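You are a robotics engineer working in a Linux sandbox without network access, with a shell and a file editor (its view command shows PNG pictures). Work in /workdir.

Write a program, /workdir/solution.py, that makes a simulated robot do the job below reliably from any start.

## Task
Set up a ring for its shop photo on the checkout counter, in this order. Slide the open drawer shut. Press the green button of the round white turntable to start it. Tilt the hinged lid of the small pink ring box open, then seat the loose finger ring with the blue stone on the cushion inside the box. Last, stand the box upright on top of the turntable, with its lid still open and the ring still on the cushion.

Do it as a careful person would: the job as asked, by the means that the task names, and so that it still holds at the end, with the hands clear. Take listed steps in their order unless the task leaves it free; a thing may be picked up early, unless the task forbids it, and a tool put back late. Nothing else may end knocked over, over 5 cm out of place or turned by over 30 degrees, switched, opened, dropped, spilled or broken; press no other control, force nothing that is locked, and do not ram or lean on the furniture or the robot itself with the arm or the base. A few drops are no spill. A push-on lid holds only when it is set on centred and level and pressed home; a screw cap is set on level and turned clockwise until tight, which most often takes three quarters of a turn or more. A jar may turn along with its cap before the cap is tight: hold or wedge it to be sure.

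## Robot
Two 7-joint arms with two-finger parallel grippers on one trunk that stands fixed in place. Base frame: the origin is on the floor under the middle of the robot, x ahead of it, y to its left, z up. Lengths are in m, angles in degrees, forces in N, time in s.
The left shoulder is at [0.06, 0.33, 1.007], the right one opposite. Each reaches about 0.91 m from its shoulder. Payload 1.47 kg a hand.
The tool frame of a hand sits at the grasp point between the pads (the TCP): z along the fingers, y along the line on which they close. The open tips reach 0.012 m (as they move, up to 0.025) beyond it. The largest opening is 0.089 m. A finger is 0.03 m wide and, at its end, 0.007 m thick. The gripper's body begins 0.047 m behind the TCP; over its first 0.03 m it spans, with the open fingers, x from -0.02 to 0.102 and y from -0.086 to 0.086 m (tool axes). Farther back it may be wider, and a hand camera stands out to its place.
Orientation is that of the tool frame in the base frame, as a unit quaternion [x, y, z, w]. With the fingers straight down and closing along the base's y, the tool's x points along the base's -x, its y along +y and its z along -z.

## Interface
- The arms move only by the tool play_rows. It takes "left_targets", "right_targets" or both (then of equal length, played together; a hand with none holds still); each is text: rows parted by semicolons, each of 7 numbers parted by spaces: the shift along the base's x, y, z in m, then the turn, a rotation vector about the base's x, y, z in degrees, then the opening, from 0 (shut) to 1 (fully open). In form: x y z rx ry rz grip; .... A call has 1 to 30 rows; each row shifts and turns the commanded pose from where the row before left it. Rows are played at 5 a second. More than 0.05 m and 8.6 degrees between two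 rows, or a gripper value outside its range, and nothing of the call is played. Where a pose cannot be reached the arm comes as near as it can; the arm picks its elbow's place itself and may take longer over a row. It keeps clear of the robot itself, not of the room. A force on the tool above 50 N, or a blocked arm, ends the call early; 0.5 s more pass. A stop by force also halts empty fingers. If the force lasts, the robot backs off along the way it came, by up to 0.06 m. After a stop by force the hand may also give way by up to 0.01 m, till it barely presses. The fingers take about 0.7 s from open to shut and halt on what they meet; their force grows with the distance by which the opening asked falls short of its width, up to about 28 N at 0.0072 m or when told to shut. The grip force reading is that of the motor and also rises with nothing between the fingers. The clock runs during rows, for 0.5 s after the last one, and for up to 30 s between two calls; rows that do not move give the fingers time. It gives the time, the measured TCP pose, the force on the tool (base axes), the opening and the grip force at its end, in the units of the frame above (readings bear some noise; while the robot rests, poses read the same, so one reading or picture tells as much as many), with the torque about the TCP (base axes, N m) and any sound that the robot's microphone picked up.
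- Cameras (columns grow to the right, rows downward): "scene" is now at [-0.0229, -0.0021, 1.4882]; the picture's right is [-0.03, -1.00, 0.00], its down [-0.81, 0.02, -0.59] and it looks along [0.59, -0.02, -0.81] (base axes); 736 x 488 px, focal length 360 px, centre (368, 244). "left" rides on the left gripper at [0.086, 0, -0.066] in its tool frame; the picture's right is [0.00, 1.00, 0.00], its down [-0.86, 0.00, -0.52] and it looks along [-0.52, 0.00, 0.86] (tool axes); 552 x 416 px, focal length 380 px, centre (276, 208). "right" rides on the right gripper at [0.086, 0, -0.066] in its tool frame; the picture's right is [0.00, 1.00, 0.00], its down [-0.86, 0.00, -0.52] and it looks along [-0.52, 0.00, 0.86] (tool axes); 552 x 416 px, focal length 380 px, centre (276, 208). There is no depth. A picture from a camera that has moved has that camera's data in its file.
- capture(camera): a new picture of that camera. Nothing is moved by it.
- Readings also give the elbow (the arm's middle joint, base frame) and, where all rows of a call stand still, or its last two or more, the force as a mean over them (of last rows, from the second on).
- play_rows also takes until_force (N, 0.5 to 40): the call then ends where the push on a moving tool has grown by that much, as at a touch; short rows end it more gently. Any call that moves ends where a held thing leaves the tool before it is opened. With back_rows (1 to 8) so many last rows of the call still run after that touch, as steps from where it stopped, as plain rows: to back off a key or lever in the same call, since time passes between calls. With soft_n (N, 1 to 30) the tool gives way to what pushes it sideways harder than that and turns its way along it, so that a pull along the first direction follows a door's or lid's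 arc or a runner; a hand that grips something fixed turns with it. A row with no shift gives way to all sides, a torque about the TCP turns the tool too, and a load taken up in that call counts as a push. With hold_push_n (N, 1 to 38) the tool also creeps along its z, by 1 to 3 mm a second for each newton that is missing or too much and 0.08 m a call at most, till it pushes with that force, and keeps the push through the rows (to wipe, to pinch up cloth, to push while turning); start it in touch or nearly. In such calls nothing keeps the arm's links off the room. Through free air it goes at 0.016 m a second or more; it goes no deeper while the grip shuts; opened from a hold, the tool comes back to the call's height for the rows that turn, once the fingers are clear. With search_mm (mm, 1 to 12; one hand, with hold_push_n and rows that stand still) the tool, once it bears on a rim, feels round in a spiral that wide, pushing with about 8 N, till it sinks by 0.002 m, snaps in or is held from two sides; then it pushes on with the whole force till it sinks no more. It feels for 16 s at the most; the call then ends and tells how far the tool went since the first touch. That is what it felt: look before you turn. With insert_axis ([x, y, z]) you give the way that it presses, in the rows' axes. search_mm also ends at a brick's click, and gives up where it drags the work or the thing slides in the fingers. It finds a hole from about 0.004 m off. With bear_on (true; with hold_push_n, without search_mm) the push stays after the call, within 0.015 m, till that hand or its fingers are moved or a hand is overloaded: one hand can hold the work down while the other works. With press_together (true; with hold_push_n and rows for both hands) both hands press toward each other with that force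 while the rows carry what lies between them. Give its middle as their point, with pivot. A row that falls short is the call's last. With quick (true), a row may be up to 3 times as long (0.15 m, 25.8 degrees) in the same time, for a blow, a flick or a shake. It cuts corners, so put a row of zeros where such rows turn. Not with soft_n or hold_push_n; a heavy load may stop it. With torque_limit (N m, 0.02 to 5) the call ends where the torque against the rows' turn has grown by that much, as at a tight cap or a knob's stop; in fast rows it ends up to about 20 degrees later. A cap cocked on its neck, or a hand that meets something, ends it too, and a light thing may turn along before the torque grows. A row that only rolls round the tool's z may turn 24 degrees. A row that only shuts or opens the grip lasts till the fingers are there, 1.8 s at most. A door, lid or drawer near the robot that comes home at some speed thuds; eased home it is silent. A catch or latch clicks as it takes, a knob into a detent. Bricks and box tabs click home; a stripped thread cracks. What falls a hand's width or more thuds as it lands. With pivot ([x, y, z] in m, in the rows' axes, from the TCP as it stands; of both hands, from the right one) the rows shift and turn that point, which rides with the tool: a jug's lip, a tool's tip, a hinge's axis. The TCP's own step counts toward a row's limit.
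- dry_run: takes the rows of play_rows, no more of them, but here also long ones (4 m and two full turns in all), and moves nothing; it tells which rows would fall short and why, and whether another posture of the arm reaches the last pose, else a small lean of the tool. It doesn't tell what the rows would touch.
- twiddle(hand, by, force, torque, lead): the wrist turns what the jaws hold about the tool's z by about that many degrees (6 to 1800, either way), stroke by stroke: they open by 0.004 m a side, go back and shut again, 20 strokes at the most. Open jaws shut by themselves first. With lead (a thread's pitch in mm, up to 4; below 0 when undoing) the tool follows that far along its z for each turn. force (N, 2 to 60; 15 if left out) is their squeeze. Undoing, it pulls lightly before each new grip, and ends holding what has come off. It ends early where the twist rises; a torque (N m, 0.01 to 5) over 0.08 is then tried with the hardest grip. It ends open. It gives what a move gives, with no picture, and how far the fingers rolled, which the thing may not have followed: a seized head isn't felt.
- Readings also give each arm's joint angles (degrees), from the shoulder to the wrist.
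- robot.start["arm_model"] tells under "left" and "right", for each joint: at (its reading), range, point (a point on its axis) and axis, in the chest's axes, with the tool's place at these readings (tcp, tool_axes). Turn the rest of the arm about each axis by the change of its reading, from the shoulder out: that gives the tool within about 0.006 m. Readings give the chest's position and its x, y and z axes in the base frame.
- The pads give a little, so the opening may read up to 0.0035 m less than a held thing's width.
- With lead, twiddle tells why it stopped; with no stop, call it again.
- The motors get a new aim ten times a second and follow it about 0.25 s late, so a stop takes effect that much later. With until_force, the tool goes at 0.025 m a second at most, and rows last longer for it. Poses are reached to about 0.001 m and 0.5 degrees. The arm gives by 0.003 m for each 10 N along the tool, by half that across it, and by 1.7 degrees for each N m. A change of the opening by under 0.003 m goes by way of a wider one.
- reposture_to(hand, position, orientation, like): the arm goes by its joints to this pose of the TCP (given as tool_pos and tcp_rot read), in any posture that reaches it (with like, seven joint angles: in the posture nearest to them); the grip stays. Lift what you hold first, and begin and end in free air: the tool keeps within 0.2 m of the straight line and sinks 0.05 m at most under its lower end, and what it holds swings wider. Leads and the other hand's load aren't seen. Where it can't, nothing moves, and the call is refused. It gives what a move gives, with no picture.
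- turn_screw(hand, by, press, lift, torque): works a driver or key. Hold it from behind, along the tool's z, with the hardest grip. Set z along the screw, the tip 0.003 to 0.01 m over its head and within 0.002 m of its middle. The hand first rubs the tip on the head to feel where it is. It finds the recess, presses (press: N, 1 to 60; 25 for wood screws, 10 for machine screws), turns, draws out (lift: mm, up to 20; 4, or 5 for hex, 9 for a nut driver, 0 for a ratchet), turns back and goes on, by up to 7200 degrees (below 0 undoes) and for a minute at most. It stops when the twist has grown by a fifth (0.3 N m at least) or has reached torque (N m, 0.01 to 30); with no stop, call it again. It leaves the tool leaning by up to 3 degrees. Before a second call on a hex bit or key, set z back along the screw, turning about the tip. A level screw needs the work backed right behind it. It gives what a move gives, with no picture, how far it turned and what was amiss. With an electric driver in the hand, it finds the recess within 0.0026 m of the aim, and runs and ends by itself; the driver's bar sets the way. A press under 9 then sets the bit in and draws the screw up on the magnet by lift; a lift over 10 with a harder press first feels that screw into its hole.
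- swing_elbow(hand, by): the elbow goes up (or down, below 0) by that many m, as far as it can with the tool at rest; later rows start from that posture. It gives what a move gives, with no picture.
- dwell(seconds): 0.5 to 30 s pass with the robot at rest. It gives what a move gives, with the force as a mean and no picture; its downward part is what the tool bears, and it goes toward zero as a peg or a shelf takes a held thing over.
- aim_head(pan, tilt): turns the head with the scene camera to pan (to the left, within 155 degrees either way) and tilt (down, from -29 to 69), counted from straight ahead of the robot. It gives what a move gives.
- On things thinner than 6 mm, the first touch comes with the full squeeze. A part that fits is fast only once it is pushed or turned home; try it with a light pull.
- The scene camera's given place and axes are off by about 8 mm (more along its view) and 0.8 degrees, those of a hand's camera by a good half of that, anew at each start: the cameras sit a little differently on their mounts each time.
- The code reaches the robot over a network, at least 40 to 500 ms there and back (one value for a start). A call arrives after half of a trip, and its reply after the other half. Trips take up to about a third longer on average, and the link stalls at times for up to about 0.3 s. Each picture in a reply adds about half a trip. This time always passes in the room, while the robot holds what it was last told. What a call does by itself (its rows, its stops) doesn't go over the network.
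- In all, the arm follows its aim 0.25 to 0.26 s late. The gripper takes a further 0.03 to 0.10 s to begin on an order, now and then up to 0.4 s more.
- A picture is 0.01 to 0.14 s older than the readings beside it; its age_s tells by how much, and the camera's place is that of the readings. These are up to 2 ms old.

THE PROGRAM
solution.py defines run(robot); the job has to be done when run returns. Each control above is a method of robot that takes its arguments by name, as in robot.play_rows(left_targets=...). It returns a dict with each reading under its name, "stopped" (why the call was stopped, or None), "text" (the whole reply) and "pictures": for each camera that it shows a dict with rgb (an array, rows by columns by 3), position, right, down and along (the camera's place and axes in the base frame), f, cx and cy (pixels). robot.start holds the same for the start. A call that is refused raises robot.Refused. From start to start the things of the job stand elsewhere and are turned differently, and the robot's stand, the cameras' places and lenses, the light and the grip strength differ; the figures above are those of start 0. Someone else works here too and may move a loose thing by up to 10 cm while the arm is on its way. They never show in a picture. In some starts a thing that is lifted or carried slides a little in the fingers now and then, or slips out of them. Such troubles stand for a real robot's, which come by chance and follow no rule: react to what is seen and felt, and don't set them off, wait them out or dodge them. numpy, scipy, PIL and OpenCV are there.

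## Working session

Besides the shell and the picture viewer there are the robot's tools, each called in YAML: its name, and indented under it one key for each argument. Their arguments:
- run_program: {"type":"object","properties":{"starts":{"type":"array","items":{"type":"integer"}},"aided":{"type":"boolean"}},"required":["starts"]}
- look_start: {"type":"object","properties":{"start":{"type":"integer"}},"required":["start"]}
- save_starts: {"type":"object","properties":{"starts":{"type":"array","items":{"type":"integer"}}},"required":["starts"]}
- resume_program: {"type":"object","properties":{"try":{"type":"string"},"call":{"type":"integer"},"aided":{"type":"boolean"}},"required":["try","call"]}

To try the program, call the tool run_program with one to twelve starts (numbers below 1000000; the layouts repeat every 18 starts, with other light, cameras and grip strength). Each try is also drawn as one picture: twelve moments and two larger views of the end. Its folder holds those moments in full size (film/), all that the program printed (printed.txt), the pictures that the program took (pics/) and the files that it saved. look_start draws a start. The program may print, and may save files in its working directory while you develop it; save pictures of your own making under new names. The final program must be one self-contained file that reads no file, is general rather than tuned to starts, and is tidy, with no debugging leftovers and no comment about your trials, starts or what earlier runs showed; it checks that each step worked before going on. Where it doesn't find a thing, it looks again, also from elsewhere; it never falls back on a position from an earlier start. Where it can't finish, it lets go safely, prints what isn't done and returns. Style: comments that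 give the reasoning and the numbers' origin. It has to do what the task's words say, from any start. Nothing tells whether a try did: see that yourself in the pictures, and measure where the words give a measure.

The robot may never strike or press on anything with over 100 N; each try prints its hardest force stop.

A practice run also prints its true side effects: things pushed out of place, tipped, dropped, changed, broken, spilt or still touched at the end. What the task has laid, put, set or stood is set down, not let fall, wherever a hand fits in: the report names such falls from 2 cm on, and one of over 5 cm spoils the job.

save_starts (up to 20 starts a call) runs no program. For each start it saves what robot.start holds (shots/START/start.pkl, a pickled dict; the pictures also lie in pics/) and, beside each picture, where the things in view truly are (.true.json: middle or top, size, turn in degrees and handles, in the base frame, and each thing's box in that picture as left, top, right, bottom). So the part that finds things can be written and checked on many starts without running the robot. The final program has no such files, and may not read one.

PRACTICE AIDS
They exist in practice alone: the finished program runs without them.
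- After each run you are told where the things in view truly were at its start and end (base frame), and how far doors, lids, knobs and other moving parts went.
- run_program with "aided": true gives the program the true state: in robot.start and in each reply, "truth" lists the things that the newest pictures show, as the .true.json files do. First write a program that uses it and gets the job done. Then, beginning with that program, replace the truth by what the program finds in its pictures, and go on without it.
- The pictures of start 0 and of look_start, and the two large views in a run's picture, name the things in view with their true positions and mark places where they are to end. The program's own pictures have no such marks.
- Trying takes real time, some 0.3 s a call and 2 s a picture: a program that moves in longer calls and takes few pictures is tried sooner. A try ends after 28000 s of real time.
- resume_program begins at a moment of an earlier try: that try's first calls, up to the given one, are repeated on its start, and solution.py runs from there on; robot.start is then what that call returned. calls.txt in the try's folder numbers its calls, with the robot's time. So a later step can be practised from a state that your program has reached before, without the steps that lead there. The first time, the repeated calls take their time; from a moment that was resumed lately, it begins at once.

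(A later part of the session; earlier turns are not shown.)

View /workdir/pics/scenes0.png

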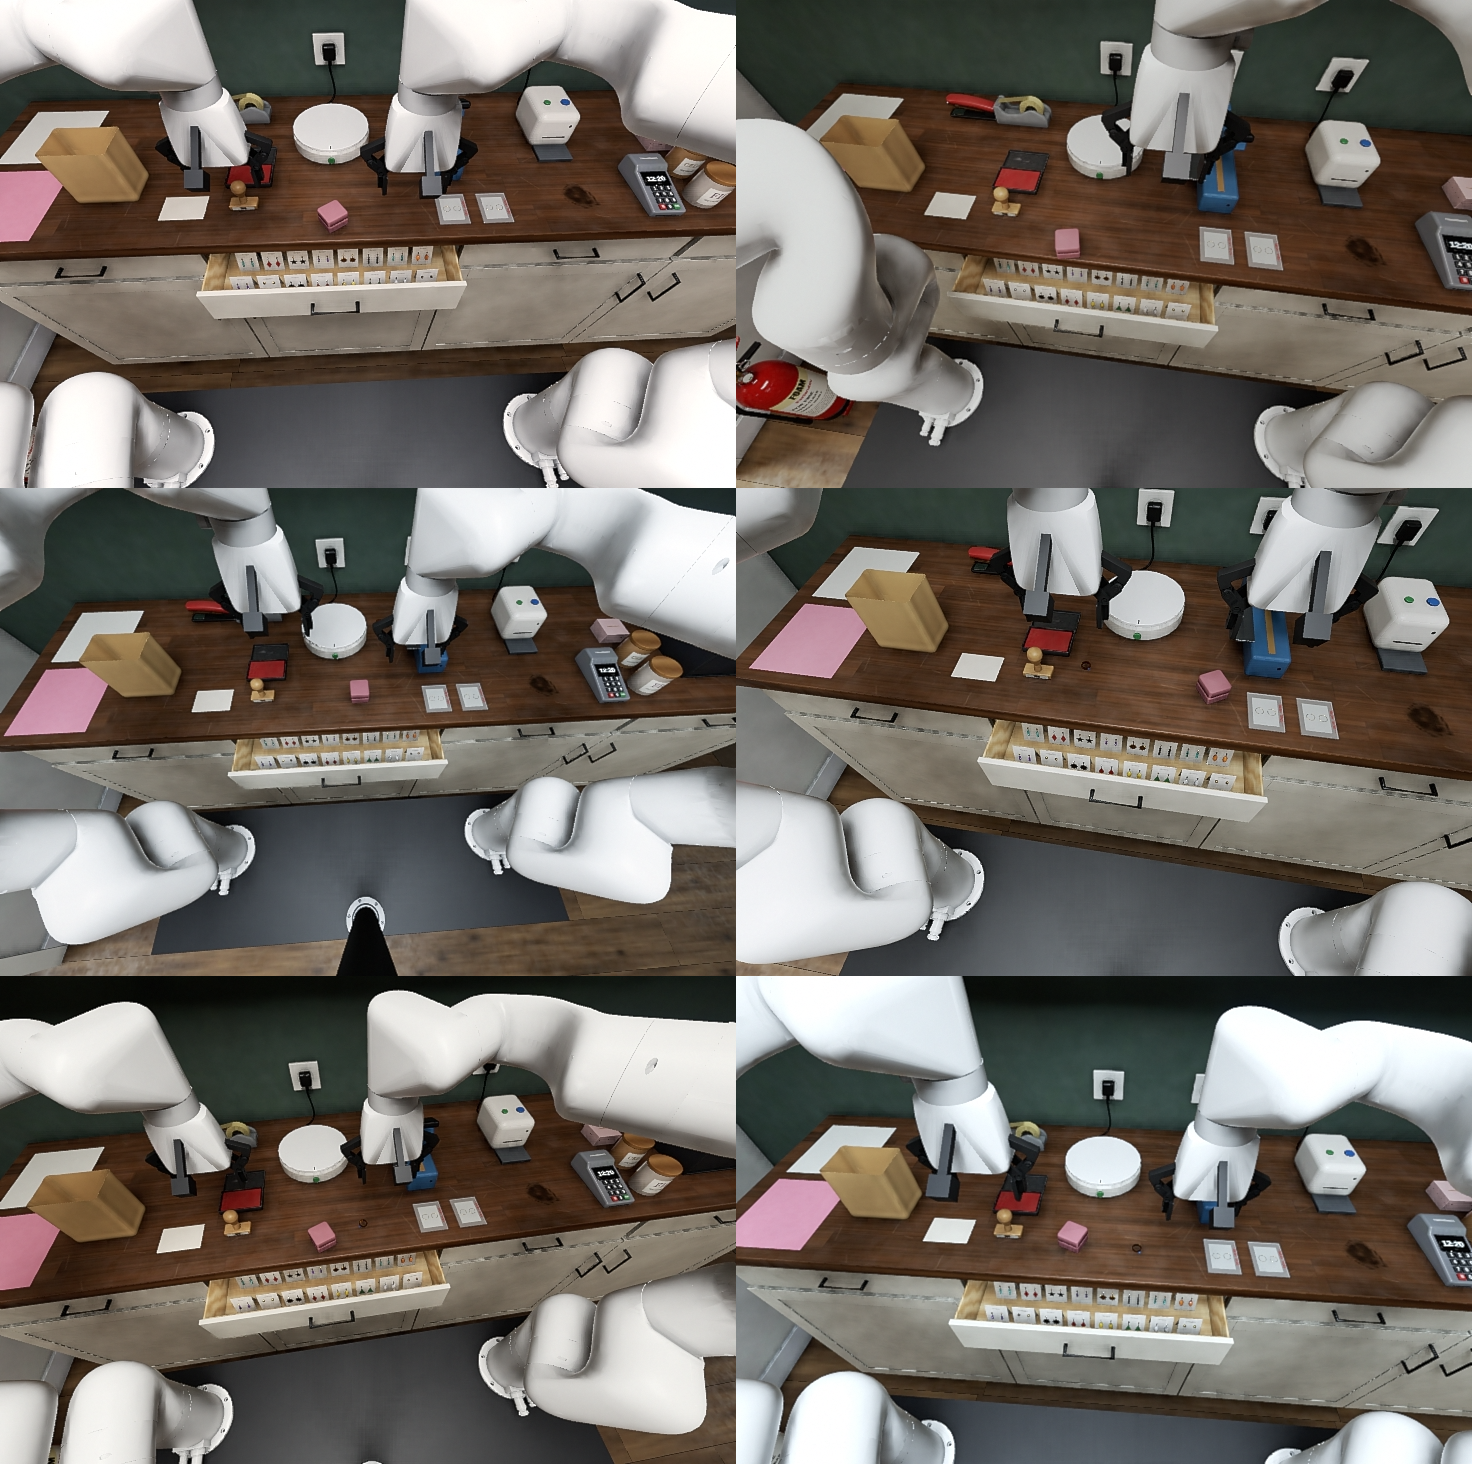

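View /workdir/pics/scenes1.png

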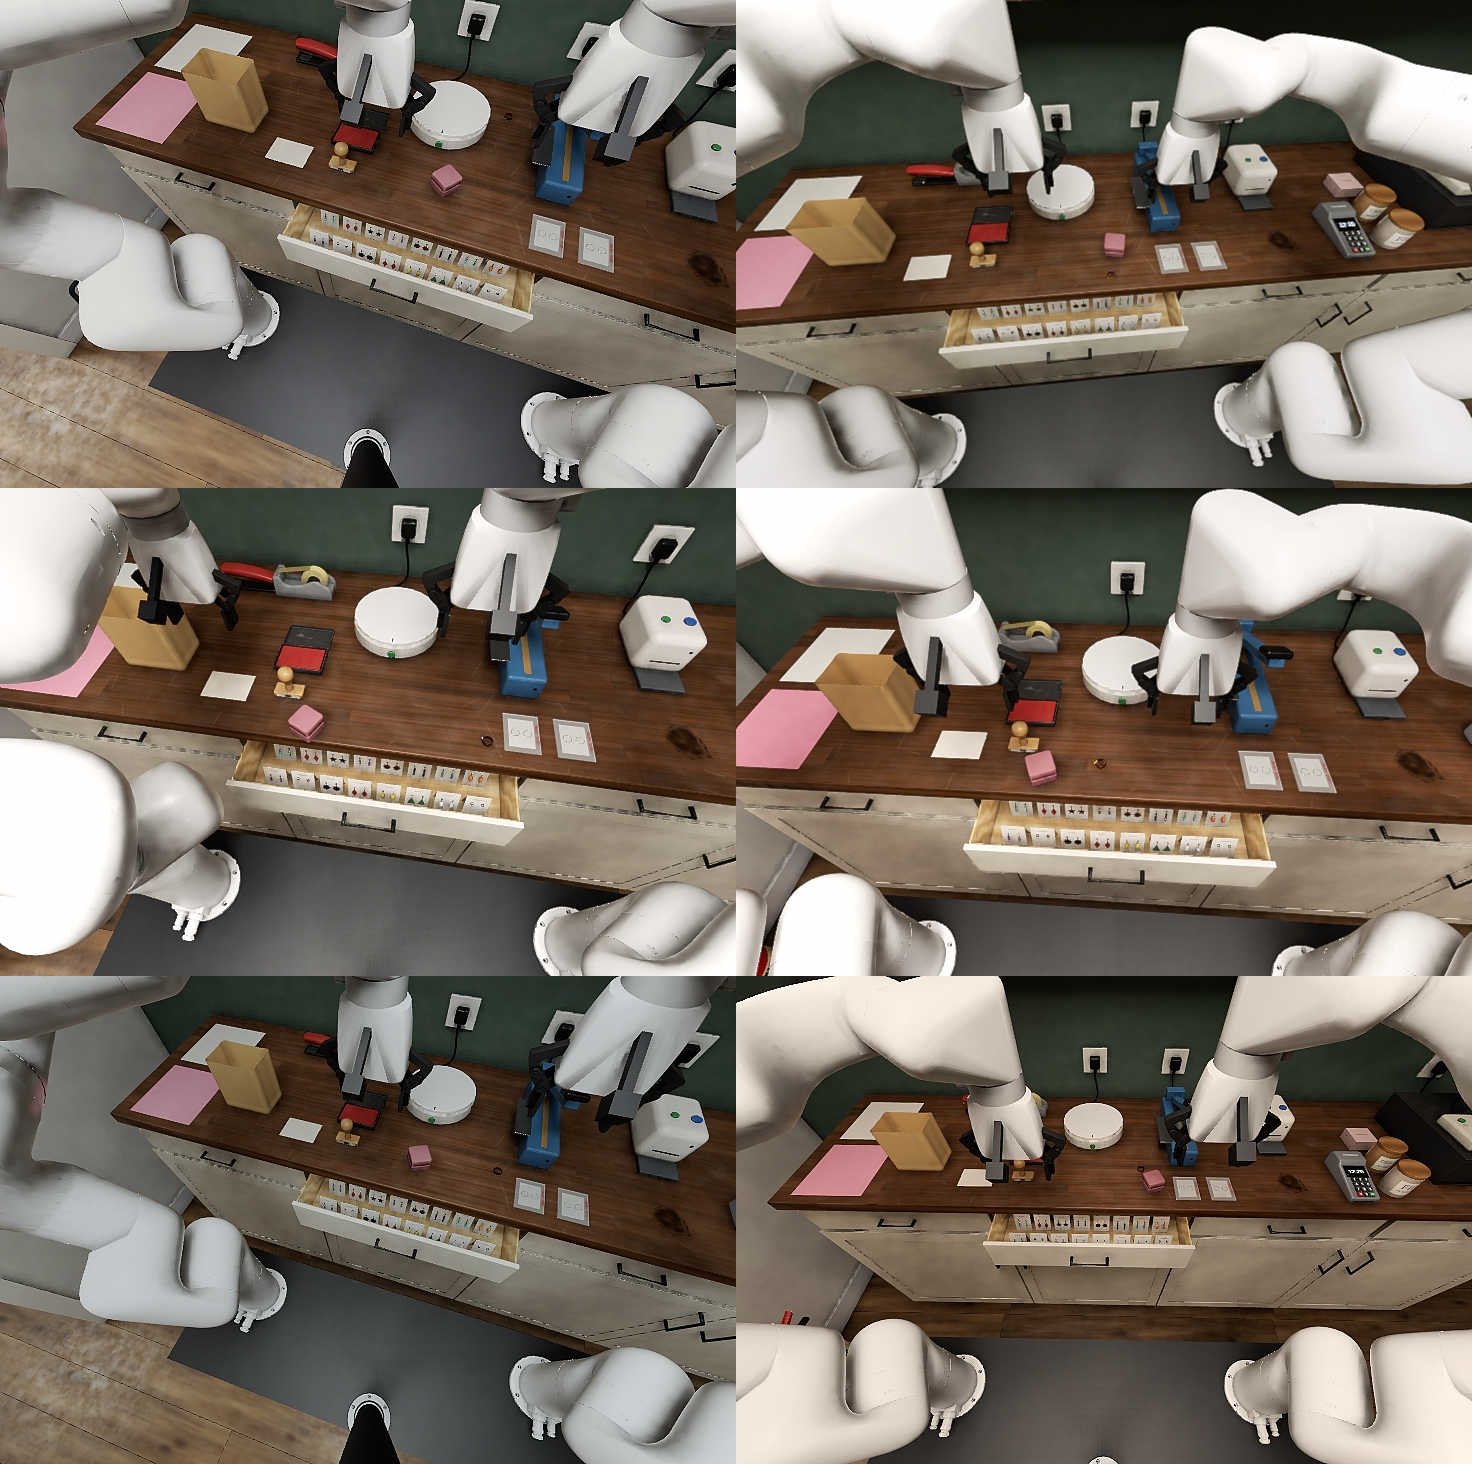

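View /workdir/pics/scenes2.png

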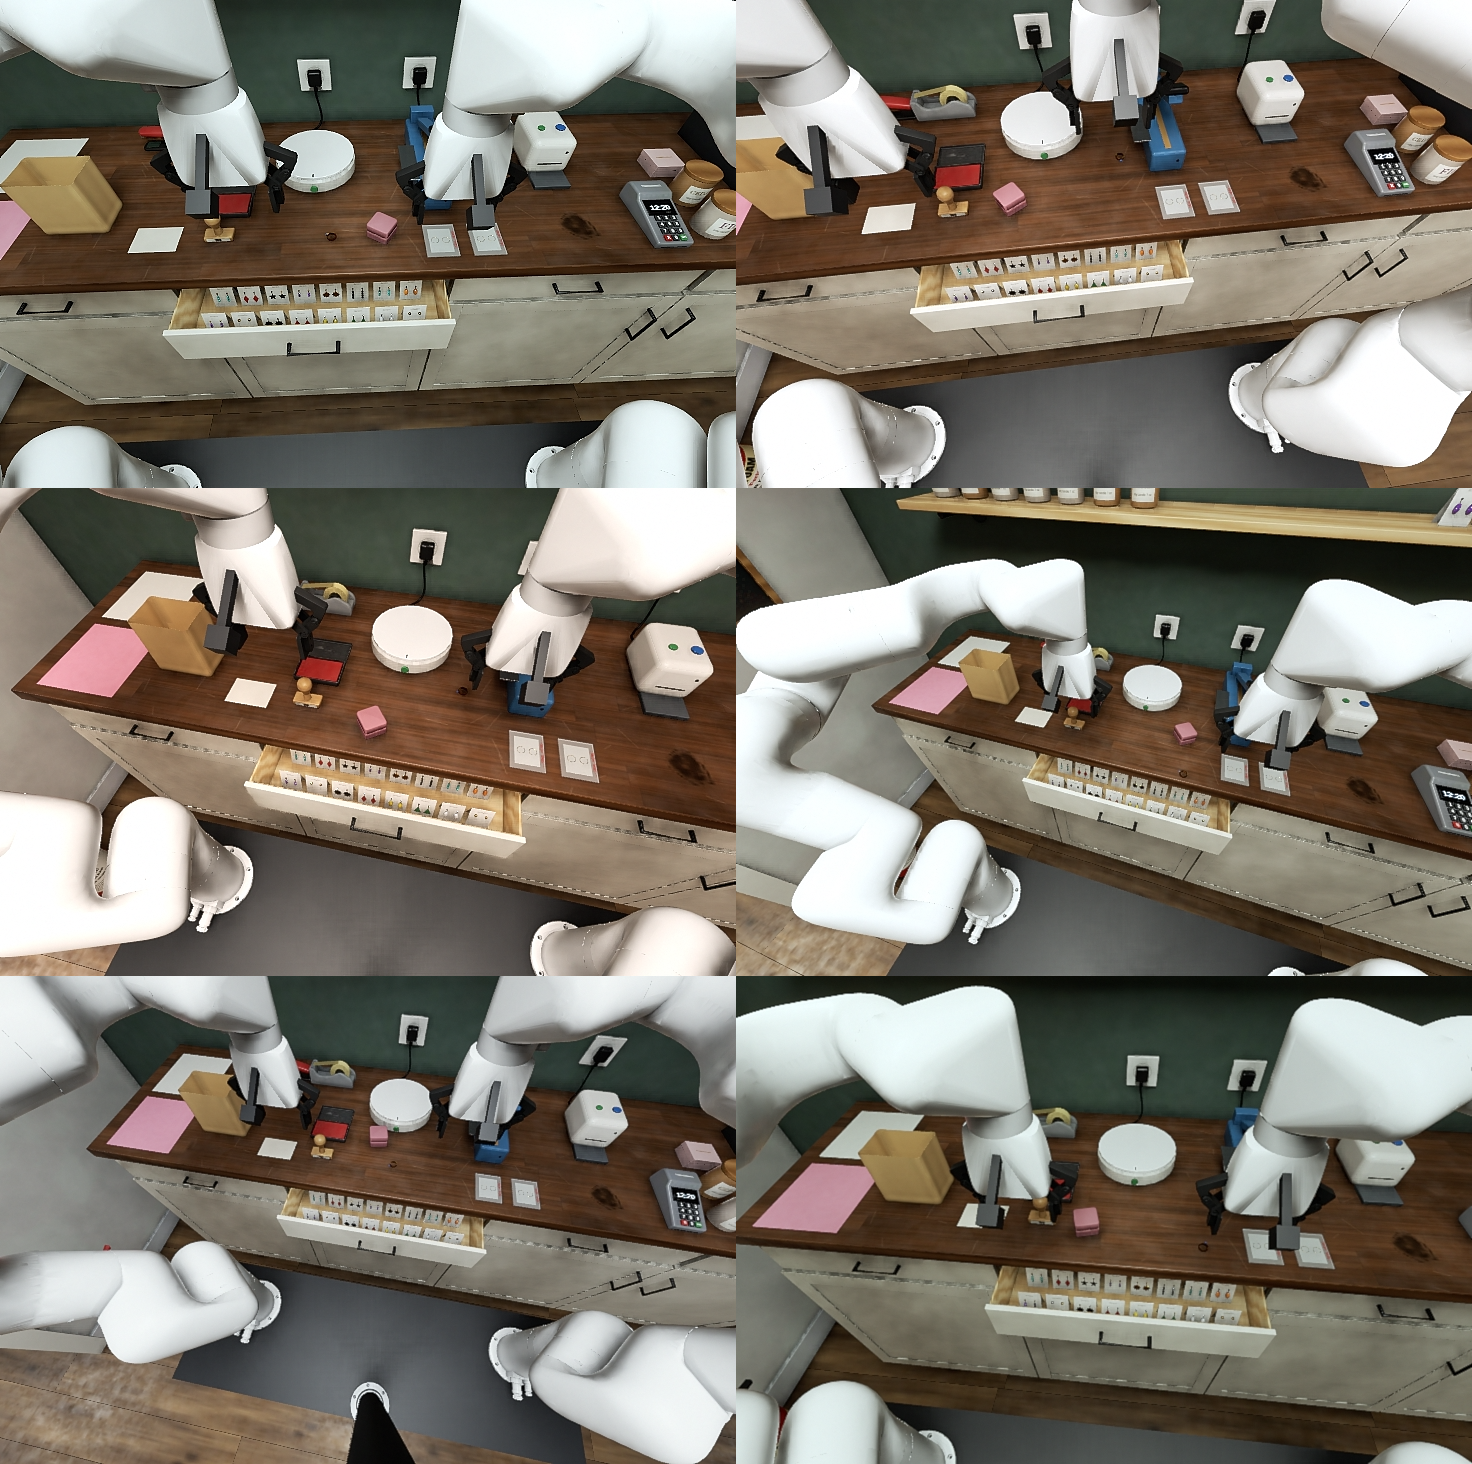

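```bash
cd /workdir; python3 - <<'E'
import pickle, json
for i in range(18):
    s=pickle.load(open(f'shots/{i}/start.pkl','rb'))
    T={}
    for c in ['scene','right','left']:
        for t in json.load(open(f'shots/{i}/pics/000_{c}.true.json'))['things']:
            T.setdefault(t['name'],t)
    print('==',i,s['left_tool_pos'],s['right_tool_pos'],s['head pan, tilt'],s['chest position'])
    for n,t in T.items():
        if 'drawer' in n: print('  ',n,t['centre'],t['handles'],t['axis'],t['now'],t['shut_open'])
        if n=='photo turntable button': print('   button',t['handles'],t['axis'])
        if n=='photo turntable': print('   tt',t['top'],t['size'],t['yaw'])
        if n=='ring box': print('   box',t['centre'],t['size'],t['yaw'])
        if 'lid' in n and 'ring' in n: print('   lid',t['centre'],t['handles'],t['pivot'],t['now'])
        if 'ring' in n and 'earring' not in n and 'box' not in n: print('   ',n,t['centre'],t['size'],t['yaw'],t['tilt'])
E
```

```text
== 0 [0.4149, 0.2054, 1.0684] [0.3788, -0.0991, 1.0794] [-1.6, 54.1] [0.0001, -0.0002, 1.007]
   earring cards drawer [0.512, 0.047, 0.739] [[0.307, 0.047, 0.762]] [-1.0, 0.0, 0.0] 0.12 [0.0, 0.338]
   button [[0.665, 0.05, 0.88]] [1.0, 0.0, 0.0]
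   lid [0.483, 0.045, 0.895] [[0.469, 0.067, 0.893]] [0.497, 0.023, 0.883] -0.0
    blue solitaire ring [0.67, -0.126, 0.863] [0.022, 0.026, 0.006] -50.0 0
   box [0.483, 0.045, 0.871] [0.05, 0.052, 0.022] -147.0
   tt [0.77, 0.05, 0.91] [0.12, 0.12] -90.0
== 1 [0.2843, 0.6617, 1.1029] [0.3193, -0.0268, 1.1567] [7.7, 56.1] [0.0, -0.0001, 1.0072]
   earring cards drawer [0.412, 0.097, 0.739] [[0.207, 0.097, 0.762]] [-1.0, 0.0, 0.0] 0.12 [0.0, 0.338]
   button [[0.565, 0.1, 0.88]] [1.0, 0.0, 0.0]
   lid [0.357, 0.138, 0.895] [[0.382, 0.144, 0.893]] [0.332, 0.132, 0.883] -0.0
    blue solitaire ring [0.607, -0.082, 0.863] [0.022, 0.026, 0.006] 94.0 0
   box [0.357, 0.138, 0.871] [0.05, 0.052, 0.022] 103.0
   tt [0.67, 0.1, 0.91] [0.12, 0.12] -90.0
== 2 [0.3717, 0.123, 1.1566] [0.3703, -0.1272, 1.0822] [-3.3, 61.3] [0.0, -0.0001, 1.0069]
   earring cards drawer [0.412, 0.047, 0.739] [[0.207, 0.047, 0.762]] [-1.0, 0.0, 0.0] 0.12 [0.0, 0.338]
   button [[0.565, 0.05, 0.88]] [1.0, 0.0, 0.0]
   lid [0.432, -0.016, 0.895] [[0.458, -0.016, 0.893]] [0.406, -0.017, 0.883] -0.0
    blue solitaire ring [0.728, -0.097, 0.863] [0.022, 0.026, 0.006] -29.0 0
   box [0.432, -0.016, 0.871] [0.05, 0.052, 0.022] 91.0
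   tt [0.67, 0.05, 0.91] [0.12, 0.12] -90.0
== 3 [0.3673, 0.1357, 1.1473] [0.3679, -0.1339, 1.1523] [9.0, 57.2] [0.0, -0.0, 1.0071]
   earring cards drawer [0.462, 0.047, 0.739] [[0.257, 0.047, 0.762]] [-1.0, 0.0, 0.0] 0.12 [0.0, 0.338]
   button [[0.615, 0.05, 0.88]] [1.0, 0.0, 0.0]
   lid [0.493, -0.121, 0.895] [[0.516, -0.109, 0.893]] [0.47, -0.134, 0.883] -0.0
    blue solitaire ring [0.527, 0.152, 0.863] [0.022, 0.026, 0.006] -51.0 0
   box [0.493, -0.121, 0.871] [0.05, 0.052, 0.022] 119.0
   tt [0.72, 0.05, 0.91] [0.12, 0.12] -90.0
== 4 [0.4075, 0.2194, 1.0704] [0.3773, -0.1056, 1.0737] [-9.0, 53.1] [0.0001, 0.0002, 1.0072]
   earring cards drawer [0.412, 0.047, 0.739] [[0.207, 0.047, 0.762]] [-1.0, 0.0, 0.0] 0.12 [0.0, 0.338]
   button [[0.565, 0.05, 0.88]] [1.0, 0.0, 0.0]
   lid [0.377, 0.045, 0.895] [[0.401, 0.055, 0.893]] [0.353, 0.034, 0.883] -0.0
    blue solitaire ring [0.413, -0.057, 0.863] [0.022, 0.026, 0.006] -139.0 0
   box [0.377, 0.045, 0.871] [0.05, 0.052, 0.022] 114.0
   tt [0.67, 0.05, 0.91] [0.12, 0.12] -90.0
== 5 [0.3402, 0.1936, 1.1499] [0.3712, -0.1245, 1.0928] [3.5, 49.7] [0.0, 0.0002, 1.007]
   earring cards drawer [0.462, 0.047, 0.739] [[0.257, 0.047, 0.762]] [-1.0, 0.0, 0.0] 0.12 [0.0, 0.338]
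   button [[0.615, 0.05, 0.88]] [1.0, 0.0, 0.0]
   lid [0.475, 0.1, 0.895] [[0.465, 0.076, 0.893]] [0.485, 0.124, 0.883] -0.0
    blue solitaire ring [0.466, -0.044, 0.863] [0.022, 0.026, 0.006] -64.0 0
   box [0.475, 0.1, 0.871] [0.05, 0.052, 0.022] -23.0
   tt [0.72, 0.05, 0.91] [0.12, 0.12] -90.0
== 6 [0.3618, 0.15, 1.1044] [0.366, -0.1393, 1.142] [19.7, 62.2] [0.0001, -0.0002, 1.0071]
   earring cards drawer [0.412, 0.047, 0.739] [[0.207, 0.047, 0.762]] [-1.0, 0.0, 0.0] 0.12 [0.0, 0.338]
   button [[0.565, 0.05, 0.88]] [1.0, 0.0, 0.0]
   lid [0.465, 0.009, 0.895] [[0.445, 0.025, 0.893]] [0.485, -0.008, 0.883] -0.0
    blue solitaire ring [0.74, -0.099, 0.863] [0.022, 0.026, 0.006] -120.0 0
   box [0.465, 0.009, 0.871] [0.05, 0.052, 0.022] -130.0
   tt [0.67, 0.05, 0.91] [0.12, 0.12] -90.0
== 7 [0.3796, 0.0964, 1.1555] [0.4167, -0.2011, 1.0804] [-6.1, 51.1] [-0.0001, -0.0002, 1.0071]
   earring cards drawer [0.412, 0.047, 0.739] [[0.207, 0.047, 0.762]] [-1.0, 0.0, 0.0] 0.12 [0.0, 0.338]
   button [[0.565, 0.05, 0.88]] [1.0, 0.0, 0.0]
   lid [0.452, -0.086, 0.895] [[0.457, -0.061, 0.893]] [0.447, -0.112, 0.883] -0.0
    blue solitaire ring [0.373, -0.069, 0.863] [0.022, 0.026, 0.006] 81.0 0
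   box [0.452, -0.086, 0.871] [0.05, 0.052, 0.022] 169.0
   tt [0.67, 0.05, 0.91] [0.12, 0.12] -90.0
== 8 [0.4188, 0.3559, 1.0685] [0.3831, -0.0815, 1.1339] [8.8, 57.1] [0.0, 0.0, 1.0072]
   earring cards drawer [0.412, 0.047, 0.739] [[0.207, 0.047, 0.762]] [-1.0, 0.0, 0.0] 0.12 [0.0, 0.338]
   button [[0.565, 0.05, 0.88]] [1.0, 0.0, 0.0]
   lid [0.356, 0.191, 0.895] [[0.333, 0.203, 0.893]] [0.379, 0.179, 0.883] -0.0
    blue solitaire ring [0.381, -0.161, 0.863] [0.022, 0.026, 0.006] 154.0 0
   box [0.356, 0.191, 0.871] [0.05, 0.052, 0.022] -117.0
   tt [0.67, 0.05, 0.91] [0.12, 0.12] -90.0
== 9 [0.3352, 0.2026, 1.1168] [0.3793, -0.0971, 1.071] [3.0, 50.7] [-0.0001, -0.0001, 1.0069]
   earring cards drawer [0.412, -0.003, 0.739] [[0.207, -0.003, 0.762]] [-1.0, 0.0, 0.0] 0.12 [0.0, 0.338]
   button [[0.565, 0.0, 0.88]] [1.0, 0.0, 0.0]
   lid [0.377, 0.152, 0.895] [[0.387, 0.128, 0.893]] [0.367, 0.176, 0.883] -0.0
    blue solitaire ring [0.406, 0.04, 0.863] [0.022, 0.026, 0.006] 174.0 0
   box [0.377, 0.152, 0.871] [0.05, 0.052, 0.022] 22.0
   tt [0.67, 0.0, 0.91] [0.12, 0.12] -90.0
== 10 [0.3653, 0.1409, 1.1322] [0.3634, -0.1456, 1.1764] [18.5, 60.8] [0.0002, -0.0, 1.0071]
   earring cards drawer [0.462, 0.047, 0.739] [[0.257, 0.047, 0.762]] [-1.0, 0.0, 0.0] 0.12 [0.0, 0.338]
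   button [[0.615, 0.05, 0.88]] [1.0, 0.0, 0.0]
   lid [0.474, 0.052, 0.895] [[0.497, 0.063, 0.893]] [0.451, 0.04, 0.883] -0.0
    blue solitaire ring [0.51, -0.146, 0.863] [0.022, 0.026, 0.006] 167.0 0
   box [0.474, 0.052, 0.871] [0.05, 0.052, 0.022] 116.0
   tt [0.72, 0.05, 0.91] [0.12, 0.12] -90.0
== 11 [0.3586, 0.157, 1.1166] [0.3538, -0.1675, 1.1606] [1.5, 53.7] [0.0001, 0.0, 1.0069]
   earring cards drawer [0.562, 0.047, 0.739] [[0.357, 0.047, 0.762]] [-1.0, 0.0, 0.0] 0.12 [0.0, 0.338]
   button [[0.715, 0.05, 0.88]] [1.0, 0.0, 0.0]
   lid [0.565, -0.131, 0.895] [[0.541, -0.14, 0.893]] [0.589, -0.122, 0.883] -0.0
    blue solitaire ring [0.638, -0.103, 0.863] [0.022, 0.026, 0.006] 82.0 0
   box [0.565, -0.131, 0.871] [0.05, 0.052, 0.022] -70.0
   tt [0.82, 0.05, 0.91] [0.12, 0.12] -90.0
== 12 [0.3598, 0.1555, 1.1383] [0.3661, -0.1388, 1.0986] [-1.9, 50.2] [-0.0, -0.0, 1.007]
   earring cards drawer [0.512, 0.097, 0.739] [[0.307, 0.097, 0.762]] [-1.0, 0.0, 0.0] 0.12 [0.0, 0.338]
   button [[0.665, 0.1, 0.88]] [1.0, 0.0, 0.0]
   lid [0.534, -0.053, 0.895] [[0.548, -0.032, 0.893]] [0.52, -0.075, 0.883] -0.0
    blue solitaire ring [0.531, 0.058, 0.863] [0.022, 0.026, 0.006] 148.0 0
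   box [0.534, -0.053, 0.871] [0.05, 0.052, 0.022] 146.0
   tt [0.77, 0.1, 0.91] [0.12, 0.12] -90.0
== 13 [0.3204, 0.2249, 1.1334] [0.3844, -0.0752, 1.1597] [-6.8, 58.5] [0.0001, -0.0001, 1.0071]
   earring cards drawer [0.462, 0.047, 0.739] [[0.257, 0.047, 0.762]] [-1.0, 0.0, 0.0] 0.12 [0.0, 0.338]
   button [[0.615, 0.05, 0.88]] [1.0, 0.0, 0.0]
   lid [0.494, 0.127, 0.895] [[0.48, 0.149, 0.893]] [0.508, 0.105, 0.883] -0.0
    blue solitaire ring [0.608, -0.129, 0.863] [0.022, 0.026, 0.006] -84.0 0
   box [0.494, 0.127, 0.871] [0.05, 0.052, 0.022] -147.0
   tt [0.72, 0.05, 0.91] [0.12, 0.12] -90.0
== 14 [0.3225, 0.2221, 1.1497] [0.3726, -0.1198, 1.0873] [11.7, 55.5] [-0.0001, 0.0, 1.0068]
   earring cards drawer [0.412, 0.047, 0.739] [[0.207, 0.047, 0.762]] [-1.0, 0.0, 0.0] 0.12 [0.0, 0.338]
   button [[0.565, 0.05, 0.88]] [1.0, 0.0, 0.0]
   lid [0.401, 0.096, 0.895] [[0.38, 0.081, 0.893]] [0.422, 0.111, 0.883] -0.0
    blue solitaire ring [0.543, -0.089, 0.863] [0.022, 0.026, 0.006] -161.0 0
   box [0.401, 0.096, 0.871] [0.05, 0.052, 0.022] -55.0
   tt [0.67, 0.05, 0.91] [0.12, 0.12] -90.0
== 15 [0.4017, 0.2298, 1.0817] [0.3678, -0.1344, 1.0988] [17.0, 46.7] [0.0001, 0.0, 1.0069]
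   earring cards drawer [0.512, 0.097, 0.739] [[0.307, 0.097, 0.762]] [-1.0, 0.0, 0.0] 0.12 [0.0, 0.338]
   button [[0.665, 0.1, 0.88]] [1.0, 0.0, 0.0]
   lid [0.586, -0.034, 0.895] [[0.608, -0.02, 0.893]] [0.564, -0.048, 0.883] -0.0
    blue solitaire ring [0.454, -0.046, 0.863] [0.022, 0.026, 0.006] 153.0 0
   box [0.586, -0.034, 0.871] [0.05, 0.052, 0.022] 123.0
   tt [0.77, 0.1, 0.91] [0.12, 0.12] -90.0
== 16 [0.3754, 0.2707, 1.0935] [0.3802, -0.0931, 1.1158] [10.8, 60.6] [-0.0, -0.0001, 1.007]
   earring cards drawer [0.462, 0.047, 0.739] [[0.257, 0.047, 0.762]] [-1.0, 0.0, 0.0] 0.12 [0.0, 0.338]
   button [[0.615, 0.05, 0.88]] [1.0, 0.0, 0.0]
   lid [0.575, 0.098, 0.895] [[0.58, 0.073, 0.893]] [0.57, 0.123, 0.883] -0.0
    blue solitaire ring [0.492, 0.042, 0.863] [0.022, 0.026, 0.006] -146.0 0
   box [0.575, 0.098, 0.871] [0.05, 0.052, 0.022] 12.0
   tt [0.72, 0.05, 0.91] [0.12, 0.12] -90.0
== 17 [0.3556, 0.164, 1.0971] [0.3558, -0.1632, 1.0953] [6.4, 48.1] [-0.0, 0.0, 1.007]
   earring cards drawer [0.512, -0.003, 0.739] [[0.307, -0.003, 0.762]] [-1.0, 0.0, 0.0] 0.12 [0.0, 0.338]
   button [[0.665, 0.0, 0.88]] [1.0, 0.0, 0.0]
   lid [0.526, 0.1, 0.895] [[0.519, 0.125, 0.893]] [0.533, 0.075, 0.883] -0.0
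    blue solitaire ring [0.496, -0.155, 0.863] [0.022, 0.026, 0.006] 65.0 0
   box [0.526, 0.1, 0.871] [0.05, 0.052, 0.022] -165.0
   tt [0.77, 0.0, 0.91] [0.12, 0.12] -90.0
```

```bash
cd /workdir; mkdir -p dev; cat > dev/base.py <<'E'
import numpy as np, cv2, pickle, time
from scipy.spatial.transform import Rotation as Rot

def unit(v):
    v=np.asarray(v,float); return v/np.linalg.norm(v)
def frame(z,x):
    z=unit(z); x=np.asarray(x,float); x=unit(x-z*(x@z)); return np.column_stack([x,np.cross(z,x),z])
def hdir(deg): return np.array([np.cos(np.radians(deg)),np.sin(np.radians(deg)),0.])
UP=np.array([0,0,1.])
class B:
    def __init__(s,robot):
        s.r=robot; s.last=robot.start; s.grip={h:min(1,robot.start[h+'_width']/0.0887) for h in('left','right')}; s.truth={}; s.note(robot.start); s.n=0
    def note(s,o):
        if 'left_tool_pos' in o: s.last=o
        tr=o.get('truth')
        if tr:
            if isinstance(tr,dict): tr=tr.get('things',[])
            for t in tr: s.truth[t['name']]=t
        return o
    def pose(s,h): return np.array(s.last[h+'_tool_pos']),Rot.from_quat(s.last[h+'_tcp_rot']).as_matrix()
    def rows(s,h,way,step=0.04,turn=8,grip=None):
        p,R=s.pose(h); out=[]; g=s.grip[h] if grip is None else grip
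        for q,Q in way:
            q=np.asarray(q,float); Q=R if Q is None else Q
            rv=Rot.from_matrix(Q@R.T).as_rotvec(degrees=True)
            n=max(1,int(np.ceil(max(np.linalg.norm(q-p)/step,np.linalg.norm(rv)/turn))))
            out+=[[*((q-p)/n),*(rv/n),g]]*n; p,R=q,Q
        s.grip[h]=g
        return out
    def txt(s,rows): return '; '.join(' '.join(f'{v:.5f}' for v in r) for r in rows)
    def play(s,h,rows,**k):
        for i in range(0,len(rows),30):
            o=s.note(s.r.play_rows(**{h+'_targets':s.txt(rows[i:i+30])},**k))
            if o['stopped']: print('STOP',o['stopped']); break
        return o
    def go(s,h,p,R=None,step=0.04,turn=8,grip=None,**k):
        o=s.play(h,s.rows(h,[(p,R)],step,turn,grip),**k)
        q,Q=s.pose(h)
        print(h,'t',o['time'],'at',q.round(4),'err',((q-p)*1000).round(1),'rot',0 if R is None else round(np.degrees(Rot.from_matrix(Q@R.T).magnitude()),1),'F',o[h+'_wrist_force'],'w',o[h+'_width'],o[h+'_grip_force'],'J',o[h+'_joint angles'])
        return o
    def setgrip(s,h,g):
        s.grip[h]=g; o=s.play(h,[[0,0,0,0,0,0,g]]); print(h,'grip',o[h+'_width'],o[h+'_grip_force'],o[h+'_wrist_force']); return o
    def snap(s,c,name):
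        o=s.note(s.r.capture(camera=c)); P=o['pictures'][c]
        cv2.imwrite(f'{name}.png',P['rgb'][:,:,::-1]); pickle.dump((P,o.get('truth')),open(f'{name}.pkl','wb')); return P
    def look(s,h,target,dist,along,up):
        # camera at dist from the target, looking along; tool x leans to up
        a=unit(along); C=frame(a,up)
        T=np.column_stack([[0.856,0,0.517],[0,1,0],[-0.517,0,0.856]])
        R=C@T.T; R=Rot.from_matrix(R).as_matrix()
        p=np.asarray(target)-a*dist-R@np.array([0.086,0,-0.066])
        return p,R
E
cat > dev/e1.py <<'E'
def run(robot):
    b=B(robot)
    print(type(robot.start['truth']), [m for m in dir(robot) if not m.startswith('_')])
    box=np.array(b.truth['ring box']['centre']); ring=np.array(b.truth['blue solitaire ring']['centre'])
    D=frame([0,0,-1],[-1,0,0])
    o=b.go('left',[0.3,0.45,1.15],D)
    print(o['text']); print(o.keys(), o['pictures'].keys())
    o=b.go('right',[0.3,-0.35,1.15],D)
    b.snap('scene','a_scene')
    b.go('right',box+[0,0,0.15],D)
    b.go('right',box+[0,0,0.07],D); b.snap('right','a_box1')
    R=frame([0,0,-1],hdir(123))
    b.go('right',box+[0,0,0.06],R); b.snap('right','a_box2')
    R=frame([0,0,-1],hdir(213))
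    b.go('right',box+[0,0,0.06],R); b.snap('right','a_box3')
    b.go('right',box+[0,0,0.15],D)
    b.go('right',ring+[0,0,0.15],D,grip=0.5); b.snap('right','a_ring0')
    b.go('right',ring+[0,0,0.04],D); b.snap('right','a_ring1')
    b.go('right',ring+[0,0,0.15],D)
    b.go('right',[0.6,0.05,1.0],D)
    b.go('right',[0.6,0.05,0.93],D,grip=0); b.snap('right','a_btn')
    print(robot.dry_run(right_targets='0.2 0 0.1 0 0 0 1; 0.3 0 0 0 0 0 1')['text'])
    print(robot.dwell(seconds=0.5)['text'])
E
cat dev/base.py dev/e1.py > solution.py
```

```text
(no output)
```

run_program:
  starts: [0]
  aided: true

```text
start 0: the program ran to its end; ended at 25 s after 21 calls; force stops 0; side effects: none; picture: runs/003_start0/film.png
truly, at the start (base frame, m): earring cards drawer middle [0.512, 0.047, 0.739], slid to 0.12 (shut 0.0, open 0.338); photo turntable button middle [0.667, 0.05, 0.88], slid to -0.0 (shut 0.0, open 0.002); pink ring box lid middle [0.483, 0.045, 0.895], turned to -0.0 degrees (shut 0.0, open 95.0); blue solitaire ring middle [0.67, -0.126, 0.863], turned -50.0 degrees; pink ring box cushion top [0.483, 0.045, 0.882], turned -147.0 degrees; ring box middle [0.483, 0.045, 0.871], turned -147.0 degrees; photo turntable top [0.77, 0.05, 0.91], turned -90.0 degrees; rubber stamp middle [0.54, 0.25, 0.899], turned -90.0 degrees; earring sleeve middle [0.51, -0.23, 0.862], turned -90.0 degrees; blank gift card middle [0.54, 0.39, 0.86], turned -90.0 degrees; ink pad middle [0.67, 0.25, 0.868], turned -90.0 degrees; stud earring card middle [0.4, 0.202, 0.742], turned -90.0 degrees; kite earring card middle [0.47, 0.202, 0.742], turned -90.0 degrees; two-bead earring card middle [0.4, 0.264, 0.742], turned -90.0 degrees; flower earring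 card middle [0.4, 0.14, 0.742], turned -90.0 degrees; earring sleeve middle [0.51, -0.33, 0.862], turned -90.0 degrees
truly, at the end (base frame, m): earring cards drawer middle [0.512, 0.047, 0.739], slid to 0.12 (shut 0.0, open 0.338); photo turntable button middle [0.667, 0.05, 0.88], slid to -0.0 (shut 0.0, open 0.002); pink ring box lid middle [0.483, 0.045, 0.895], turned to -0.0 degrees (shut 0.0, open 95.0); blue solitaire ring middle [0.67, -0.126, 0.863], turned -50.0 degrees; pink ring box cushion top [0.483, 0.045, 0.882], turned -147.0 degrees; ring box middle [0.483, 0.045, 0.871], turned -147.0 degrees; photo turntable plate middle [0.77, 0.05, 0.906], turned to -0.0 degrees (shut 0.0, open 360.0); photo turntable middle [0.77, 0.05, 0.88], turned -90.0 degrees; rubber stamp middle [0.54, 0.25, 0.899], turned -90.0 degrees; ink pad middle [0.67, 0.25, 0.868], turned -90.0 degrees; two-bead earring card middle [0.47, 0.078, 0.742], turned -90.0 degrees; flower earring card middle [0.47, 0.016, 0.742], turned -90.0 degrees; star earring card middle [0.47, 0.14, 0.742], turned -90.0 degrees; four-bead earring card middle [0.47, -0.046, 0.742], turned -90.0 degrees; kite earring card middle [0.47, 0.202, 0.742], turned -90.0 degrees; kite earring card middle [0.4, 0.078, 0.742], turned -90.0 degrees
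truly, parts that move: earring cards drawer slides from 0 (shut) to 338 (open) mm: 120 at the start, 120 to 120 on the way, 120 at the end; photo turntable button slides from 0 (shut) to 2 (open) mm: -0 at the start, -0 to -0 on the way, -0 at the end; pink ring box lid turns from 0 (shut) to 95 (open) degrees: -0 at the start, -0 to -0 on the way, -0 at the end; photo turntable plate turns from 0 (shut) to 360 (open) degrees: -0 at the start, -0 to -0 on the way, -0 at the end; bag sealer arm turns from 24 (shut) to -1 (open) degrees: 24 at the start, 23.9 to 24 on the way, 24 at the end
42.6, -49.9, -23.2, 121.1, -18.1, 105.5, -157.8]
right t 7.5 at [0.4828 0.049  1.0213] err [-0.2  4.   0.3] rot 0.6 F [-0.4, -0.2, 0.5] w 0.0889 0.2 J [53.7, 19.0, -14.5, 84.2, 4.7, 77.9, -141.1]
right t 8.7 at [0.4847 0.0437 0.9422] err [ 1.7 -1.3  1.2] rot 0.3 F [-0.3, -0.6, 0.7] w 0.0889 0.3 J [55.5, 20.0, -16.6, 96.2, 6.2, 64.5, -142.8]
right t 11.0 at [0.4824 0.0453 0.9308] err [-0.6  0.3 -0.2] rot 0.1 F [0.0, -0.1, 0.7] w 0.0889 0.1 J [60.3, 21.1, -21.8, 97.3, 8.5, 63.2, -87.1]
right t 14.1 at [0.4833 0.0457 0.9303] err [ 0.3  0.7 -0.7] rot 0.4 F [0.1, 0.3, 0.3] w 0.0889 0.2 J [51.5, 20.4, -11.5, 97.1, 4.5, 63.0, -174.7]
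right t 15.8 at [0.484  0.0457 1.0218] err [1.  0.7 0.8] rot 0.2 F [1.0, 0.4, 0.2] w 0.0889 0.0 J [53.6, 18.2, -14.6, 85.3, 4.5, 77.1, -141.4]
right t 17.9 at [ 0.6679 -0.1269  1.0109] err [-2.1 -0.9 -2.1] rot 0.4 F [0.2, 1.0, -1.4] w 0.0448 0.0 J [29.2, 38.4, -19.2, 57.1, 11.8, 86.6, -166.7]
right t 19.2 at [ 0.6722 -0.1199  0.93  ] err [ 2.2  6.1 27. ] rot 1.4 F [-8.2, 3.4, 27.7] w 0.046 1.5 J [32.5, 38.5, -20.3, 71.2, 12.2, 71.4, -167.0]
right t 20.7 at [ 0.6688 -0.1326  0.9868] err [ -1.2  -6.6 -26.2] rot 1.5 F [0.6, -0.4, 1.1] w 0.0451 0.1 J [28.5, 37.8, -18.4, 61.9, 12.4, 82.8, -168.5]
right t 22.2 at [0.6019 0.0488 0.9993] err [ 1.9 -1.2 -0.7] rot 0.4 F [-0.3, 0.2, -0.3] w 0.0451 0.3 J [42.6, 45.0, -16.5, 47.6, 11.4, 88.9, -149.3]
right t 23.7 at [0.6007 0.0522 0.9312] err [0.7 2.2 1.2] rot 0.6 F [-0.5, -0.2, -0.2] w 0.0 22.1 J [44.4, 42.4, -15.5, 63.4, 10.9, 75.1, -150.0]
right hand would fall short: row 1, 2 (row 1: the arm is stretched; short by 0.175 m and 0.0 degrees; no clear posture reaches the last pose from here)
time: 25.0
left_tool_pos: [0.2994, 0.4513, 1.1491]
left_tcp_rot: [0.001, 1.0, 0.0, 0.0]
left_wrist_force: [-0.5, 0.2, -0.5]
left_mean force: [0.18, 0.02, -0.07]
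left_wrist_torque: [0.01, 0.01, 0.02]
left_width: 0.0887
left_grip_force: 0.1
left_joint angles: [54.1, -59.8, -34.4, 115.9, -32.6, 115.0, -160.1]
left_elbow: [-0.0503, 0.5362, 1.1915]
right_tool_pos: [0.6007, 0.0522, 0.9313]
right_tcp_rot: [-0.001, 1.0, 0.004, 0.003]
right_wrist_force: [0.4, 0.7, 0.1]
right_mean force: [0.11, -0.27, 0.03]
right_wrist_torque: [-0.02, 0.02, -0.01]
right_width: 0.0
right_grip_force: 21.5
right_joint angles: [44.4, 42.3, -15.5, 63.4, 10.9, 75.1, -150.0]
right_elbow: [0.239, -0.1731, 1.1875]
chest position: [-0.0001, 0.0, 1.0071]
chest axes: [[1.0, 0.0, 0.0], [0.0, 1.0, 0.0], [0.0, 0.0, 1.0]]
head pan, tilt: [-1.6, 54.1]
```

```bash
cd /workdir; ls runs/003_start0 runs/003_start0/pics; head -c 2500 runs/003_start0/printed.txt; cat runs/003_start0/calls.txt | cut -c1-150 | head -30
cat > dev/mont.py <<'E'
import sys
from PIL import Image, ImageDraw
out,cols,scale=sys.argv[1],int(sys.argv[2]),float(sys.argv[3]); fs=sys.argv[4:]
ims=[Image.open(f).convert('RGB') for f in fs]
ims=[i.resize((int(i.width*scale),int(i.height*scale)),Image.LANCZOS) for i in ims]
w=max(i.width for i in ims);h=max(i.height for i in ims)
W=Image.new('RGB',(w*cols,h*((len(ims)+cols-1)//cols)))
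for k,(i,f) in enumerate(zip(ims,fs)):
    ImageDraw.Draw(i).text((3,3),'/'.join(f.split('/')[-3:]),fill=(255,255,0)); W.paste(i,((k%cols)*w,(k//cols)*h))
W.save(out)
E
cd runs/003_start0; python3 ../../dev/mont.py ../../pics/m.png 3 1 a_box1.png a_box2.png a_box3.png a_ring0.png a_ring1.png a_btn.png
```

```text
runs/003_start0:
a_box1.pkl
a_box1.png
a_box2.pkl
a_box2.png
a_box3.pkl
a_box3.png
a_btn.pkl
a_btn.png
a_ring0.pkl
a_ring0.png
a_ring1.pkl
a_ring1.png
a_scene.pkl
a_scene.png
calls.txt
film
film.png
pics
printed.txt
solution.py

runs/003_start0/pics:
000_left.json
000_left.png
000_right.json
000_right.png
000_scene.json
000_scene.png
003_scene.json
003_scene.png
006_right.json
006_right.png
009_right.json
009_right.png
011_right.json
011_right.png
015_right.json
015_right.png
017_right.json
017_right.png
022_right.json
022_right.png
<class 'list'> ['Refused', 'start']
left t 2.3 at [0.299  0.4514 1.149 ] err [-1.   1.4 -1. ] rot 0.3 F [-0.3, -0.7, -0.2] w 0.0887 0.0 J [54.0, -60.1, -34.3, 115.9, -32.5, 115.0, -160.0]
time: 2.3
left_tool_pos: [0.299, 0.4514, 1.149]
left_tcp_rot: [0.001, 1.0, -0.002, 0.002]
left_wrist_force: [-0.3, -0.7, -0.2]
left_wrist_torque: [0.02, -0.02, -0.02]
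left_width: 0.0887
left_grip_force: 0.0
left_joint angles: [54.0, -60.1, -34.3, 115.9, -32.5, 115.0, -160.0]
left_elbow: [-0.0531, 0.5343, 1.1908]
right_tool_pos: [0.3788, -0.0992, 1.0795]
right_tcp_rot: [0.001, 1.0, 0.0, 0.0]
right_wrist_force: [0.4, 0.2, -0.2]
right_wrist_torque: [-0.01, 0.0, -0.01]
right_width: 0.0889
right_grip_force: 0.2
right_joint angles: [53.3, -17.2, -14.7, 115.4, -4.3, 81.2, -140.0]
right_elbow: [0.0461, -0.3674, 1.2999]
left joints allow a turn about the tool's z of: [60.0, -360.0]
chest position: [0.0001, -0.0003, 1.007]
chest axes: [[1.0, 0.0, 0.0], [0.0, 1.0, 0.0001], [0.0, -0.0001, 1.0]]
head pan, tilt: [-1.6, 54.1]
dict_keys(['stopped', 'text', 'time', 'left_tool_pos', 'left_tcp_rot', 'left_wrist_force', 'left_wrist_torque', 'left_width', 'left_grip_force', 'left_joint angles', 'left_elbow', 'right_tool_pos', 'right_tcp_rot', 'right_wrist_force', 'right_wrist_torque', 'right_width', 'right_grip_force', 'right_joint angles', 'right_elbow', "left joints allow a turn about the tool's z of", 'chest position', 'chest axes', 'head pan, tilt', 'truth', 'pictures']) dict_keys([])
right t 4.3 at [ 0.2992 -0.3523  1.1491] err [-0.8 -2.3 -0.9] rot 0.3 F [0.1, -0.3, 0.0] w 0.0889 0.1 J [42.6, -49.9, -23.2, 121.1, -18.1, 105.5, -157.8]
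right t 7.5 at [0.4828 0.049  1.0213] err [-0.2  4.   0.3] rot 0.6 F [-0.4, -0.2, 0.5] w 0.0889 0.2 J [53.7, 19.0, -14.5, 84.2, 4.7, 77.9, -141.1]
right t 8.7 at [0.4847 0.0437 0.9422] err [ 1.7 -1.3  1.2] rot 0.3 F [-0.3, -0.6, 0.7] w 0.0889 0.3 J [55.5, 20.0, -16.6, 96.2, 6.2, 64.5, -142.8]
right t 11.0 at [0.4824 0.0453 0.9308] err [-0.6  0.3 -0.2] rot 0.1 F [0.0, -0.1, 0.7] w 0.0889 0.1 J [60.3, 21.1, -21.8, 97.3, 8.5, 63.2, -87.1]
right t 14.1 at [0.4833 0.0457 0.9303] err [ 0.3  0.7 -0.7] rot 0.4 F [0.1, 0.3, 0.3] w 0.0889 0.2 J [51.5, 20.4, -11.5, 97.1, 4.5, 63.0, -174.7]
right t 15.8 at [0.484  0.0457 1.0218] err [1.  0.7 0.8] rot 0.2 F [1.0, 0.4, 0.2] w 0.0889 0.0 J [53.6, 18.2, -14.6, 85.3, 4.5, 77.1, -141.4]
right t 17.9 at [ 0.6679 -0.1269  1.0109] err [-2.1 -0.9 -2.1] rot 0.4 F [0.2, 1.0, -1.4] w 0.0448 0.0 J [29.2, 38.4, -19.2, 57.1, 11.8, 86.1 2.3 s play_rows
2 4.3 s play_rows
3 4.3 s capture
4 7.5 s play_rows
5 8.7 s play_rows
6 8.7 s capture
7 11.0 s play_rows
8 11.0 s capture
9 14.1 s play_rows
10 14.2 s capture
11 15.8 s play_rows
12 17.9 s play_rows
13 18.0 s capture
14 19.2 s play_rows
15 19.3 s capture
16 20.7 s play_rows
17 22.2 s play_rows
18 23.7 s play_rows
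19 23.8 s capture
20 23.9 s dry_run
21 25.0 s dwell
```

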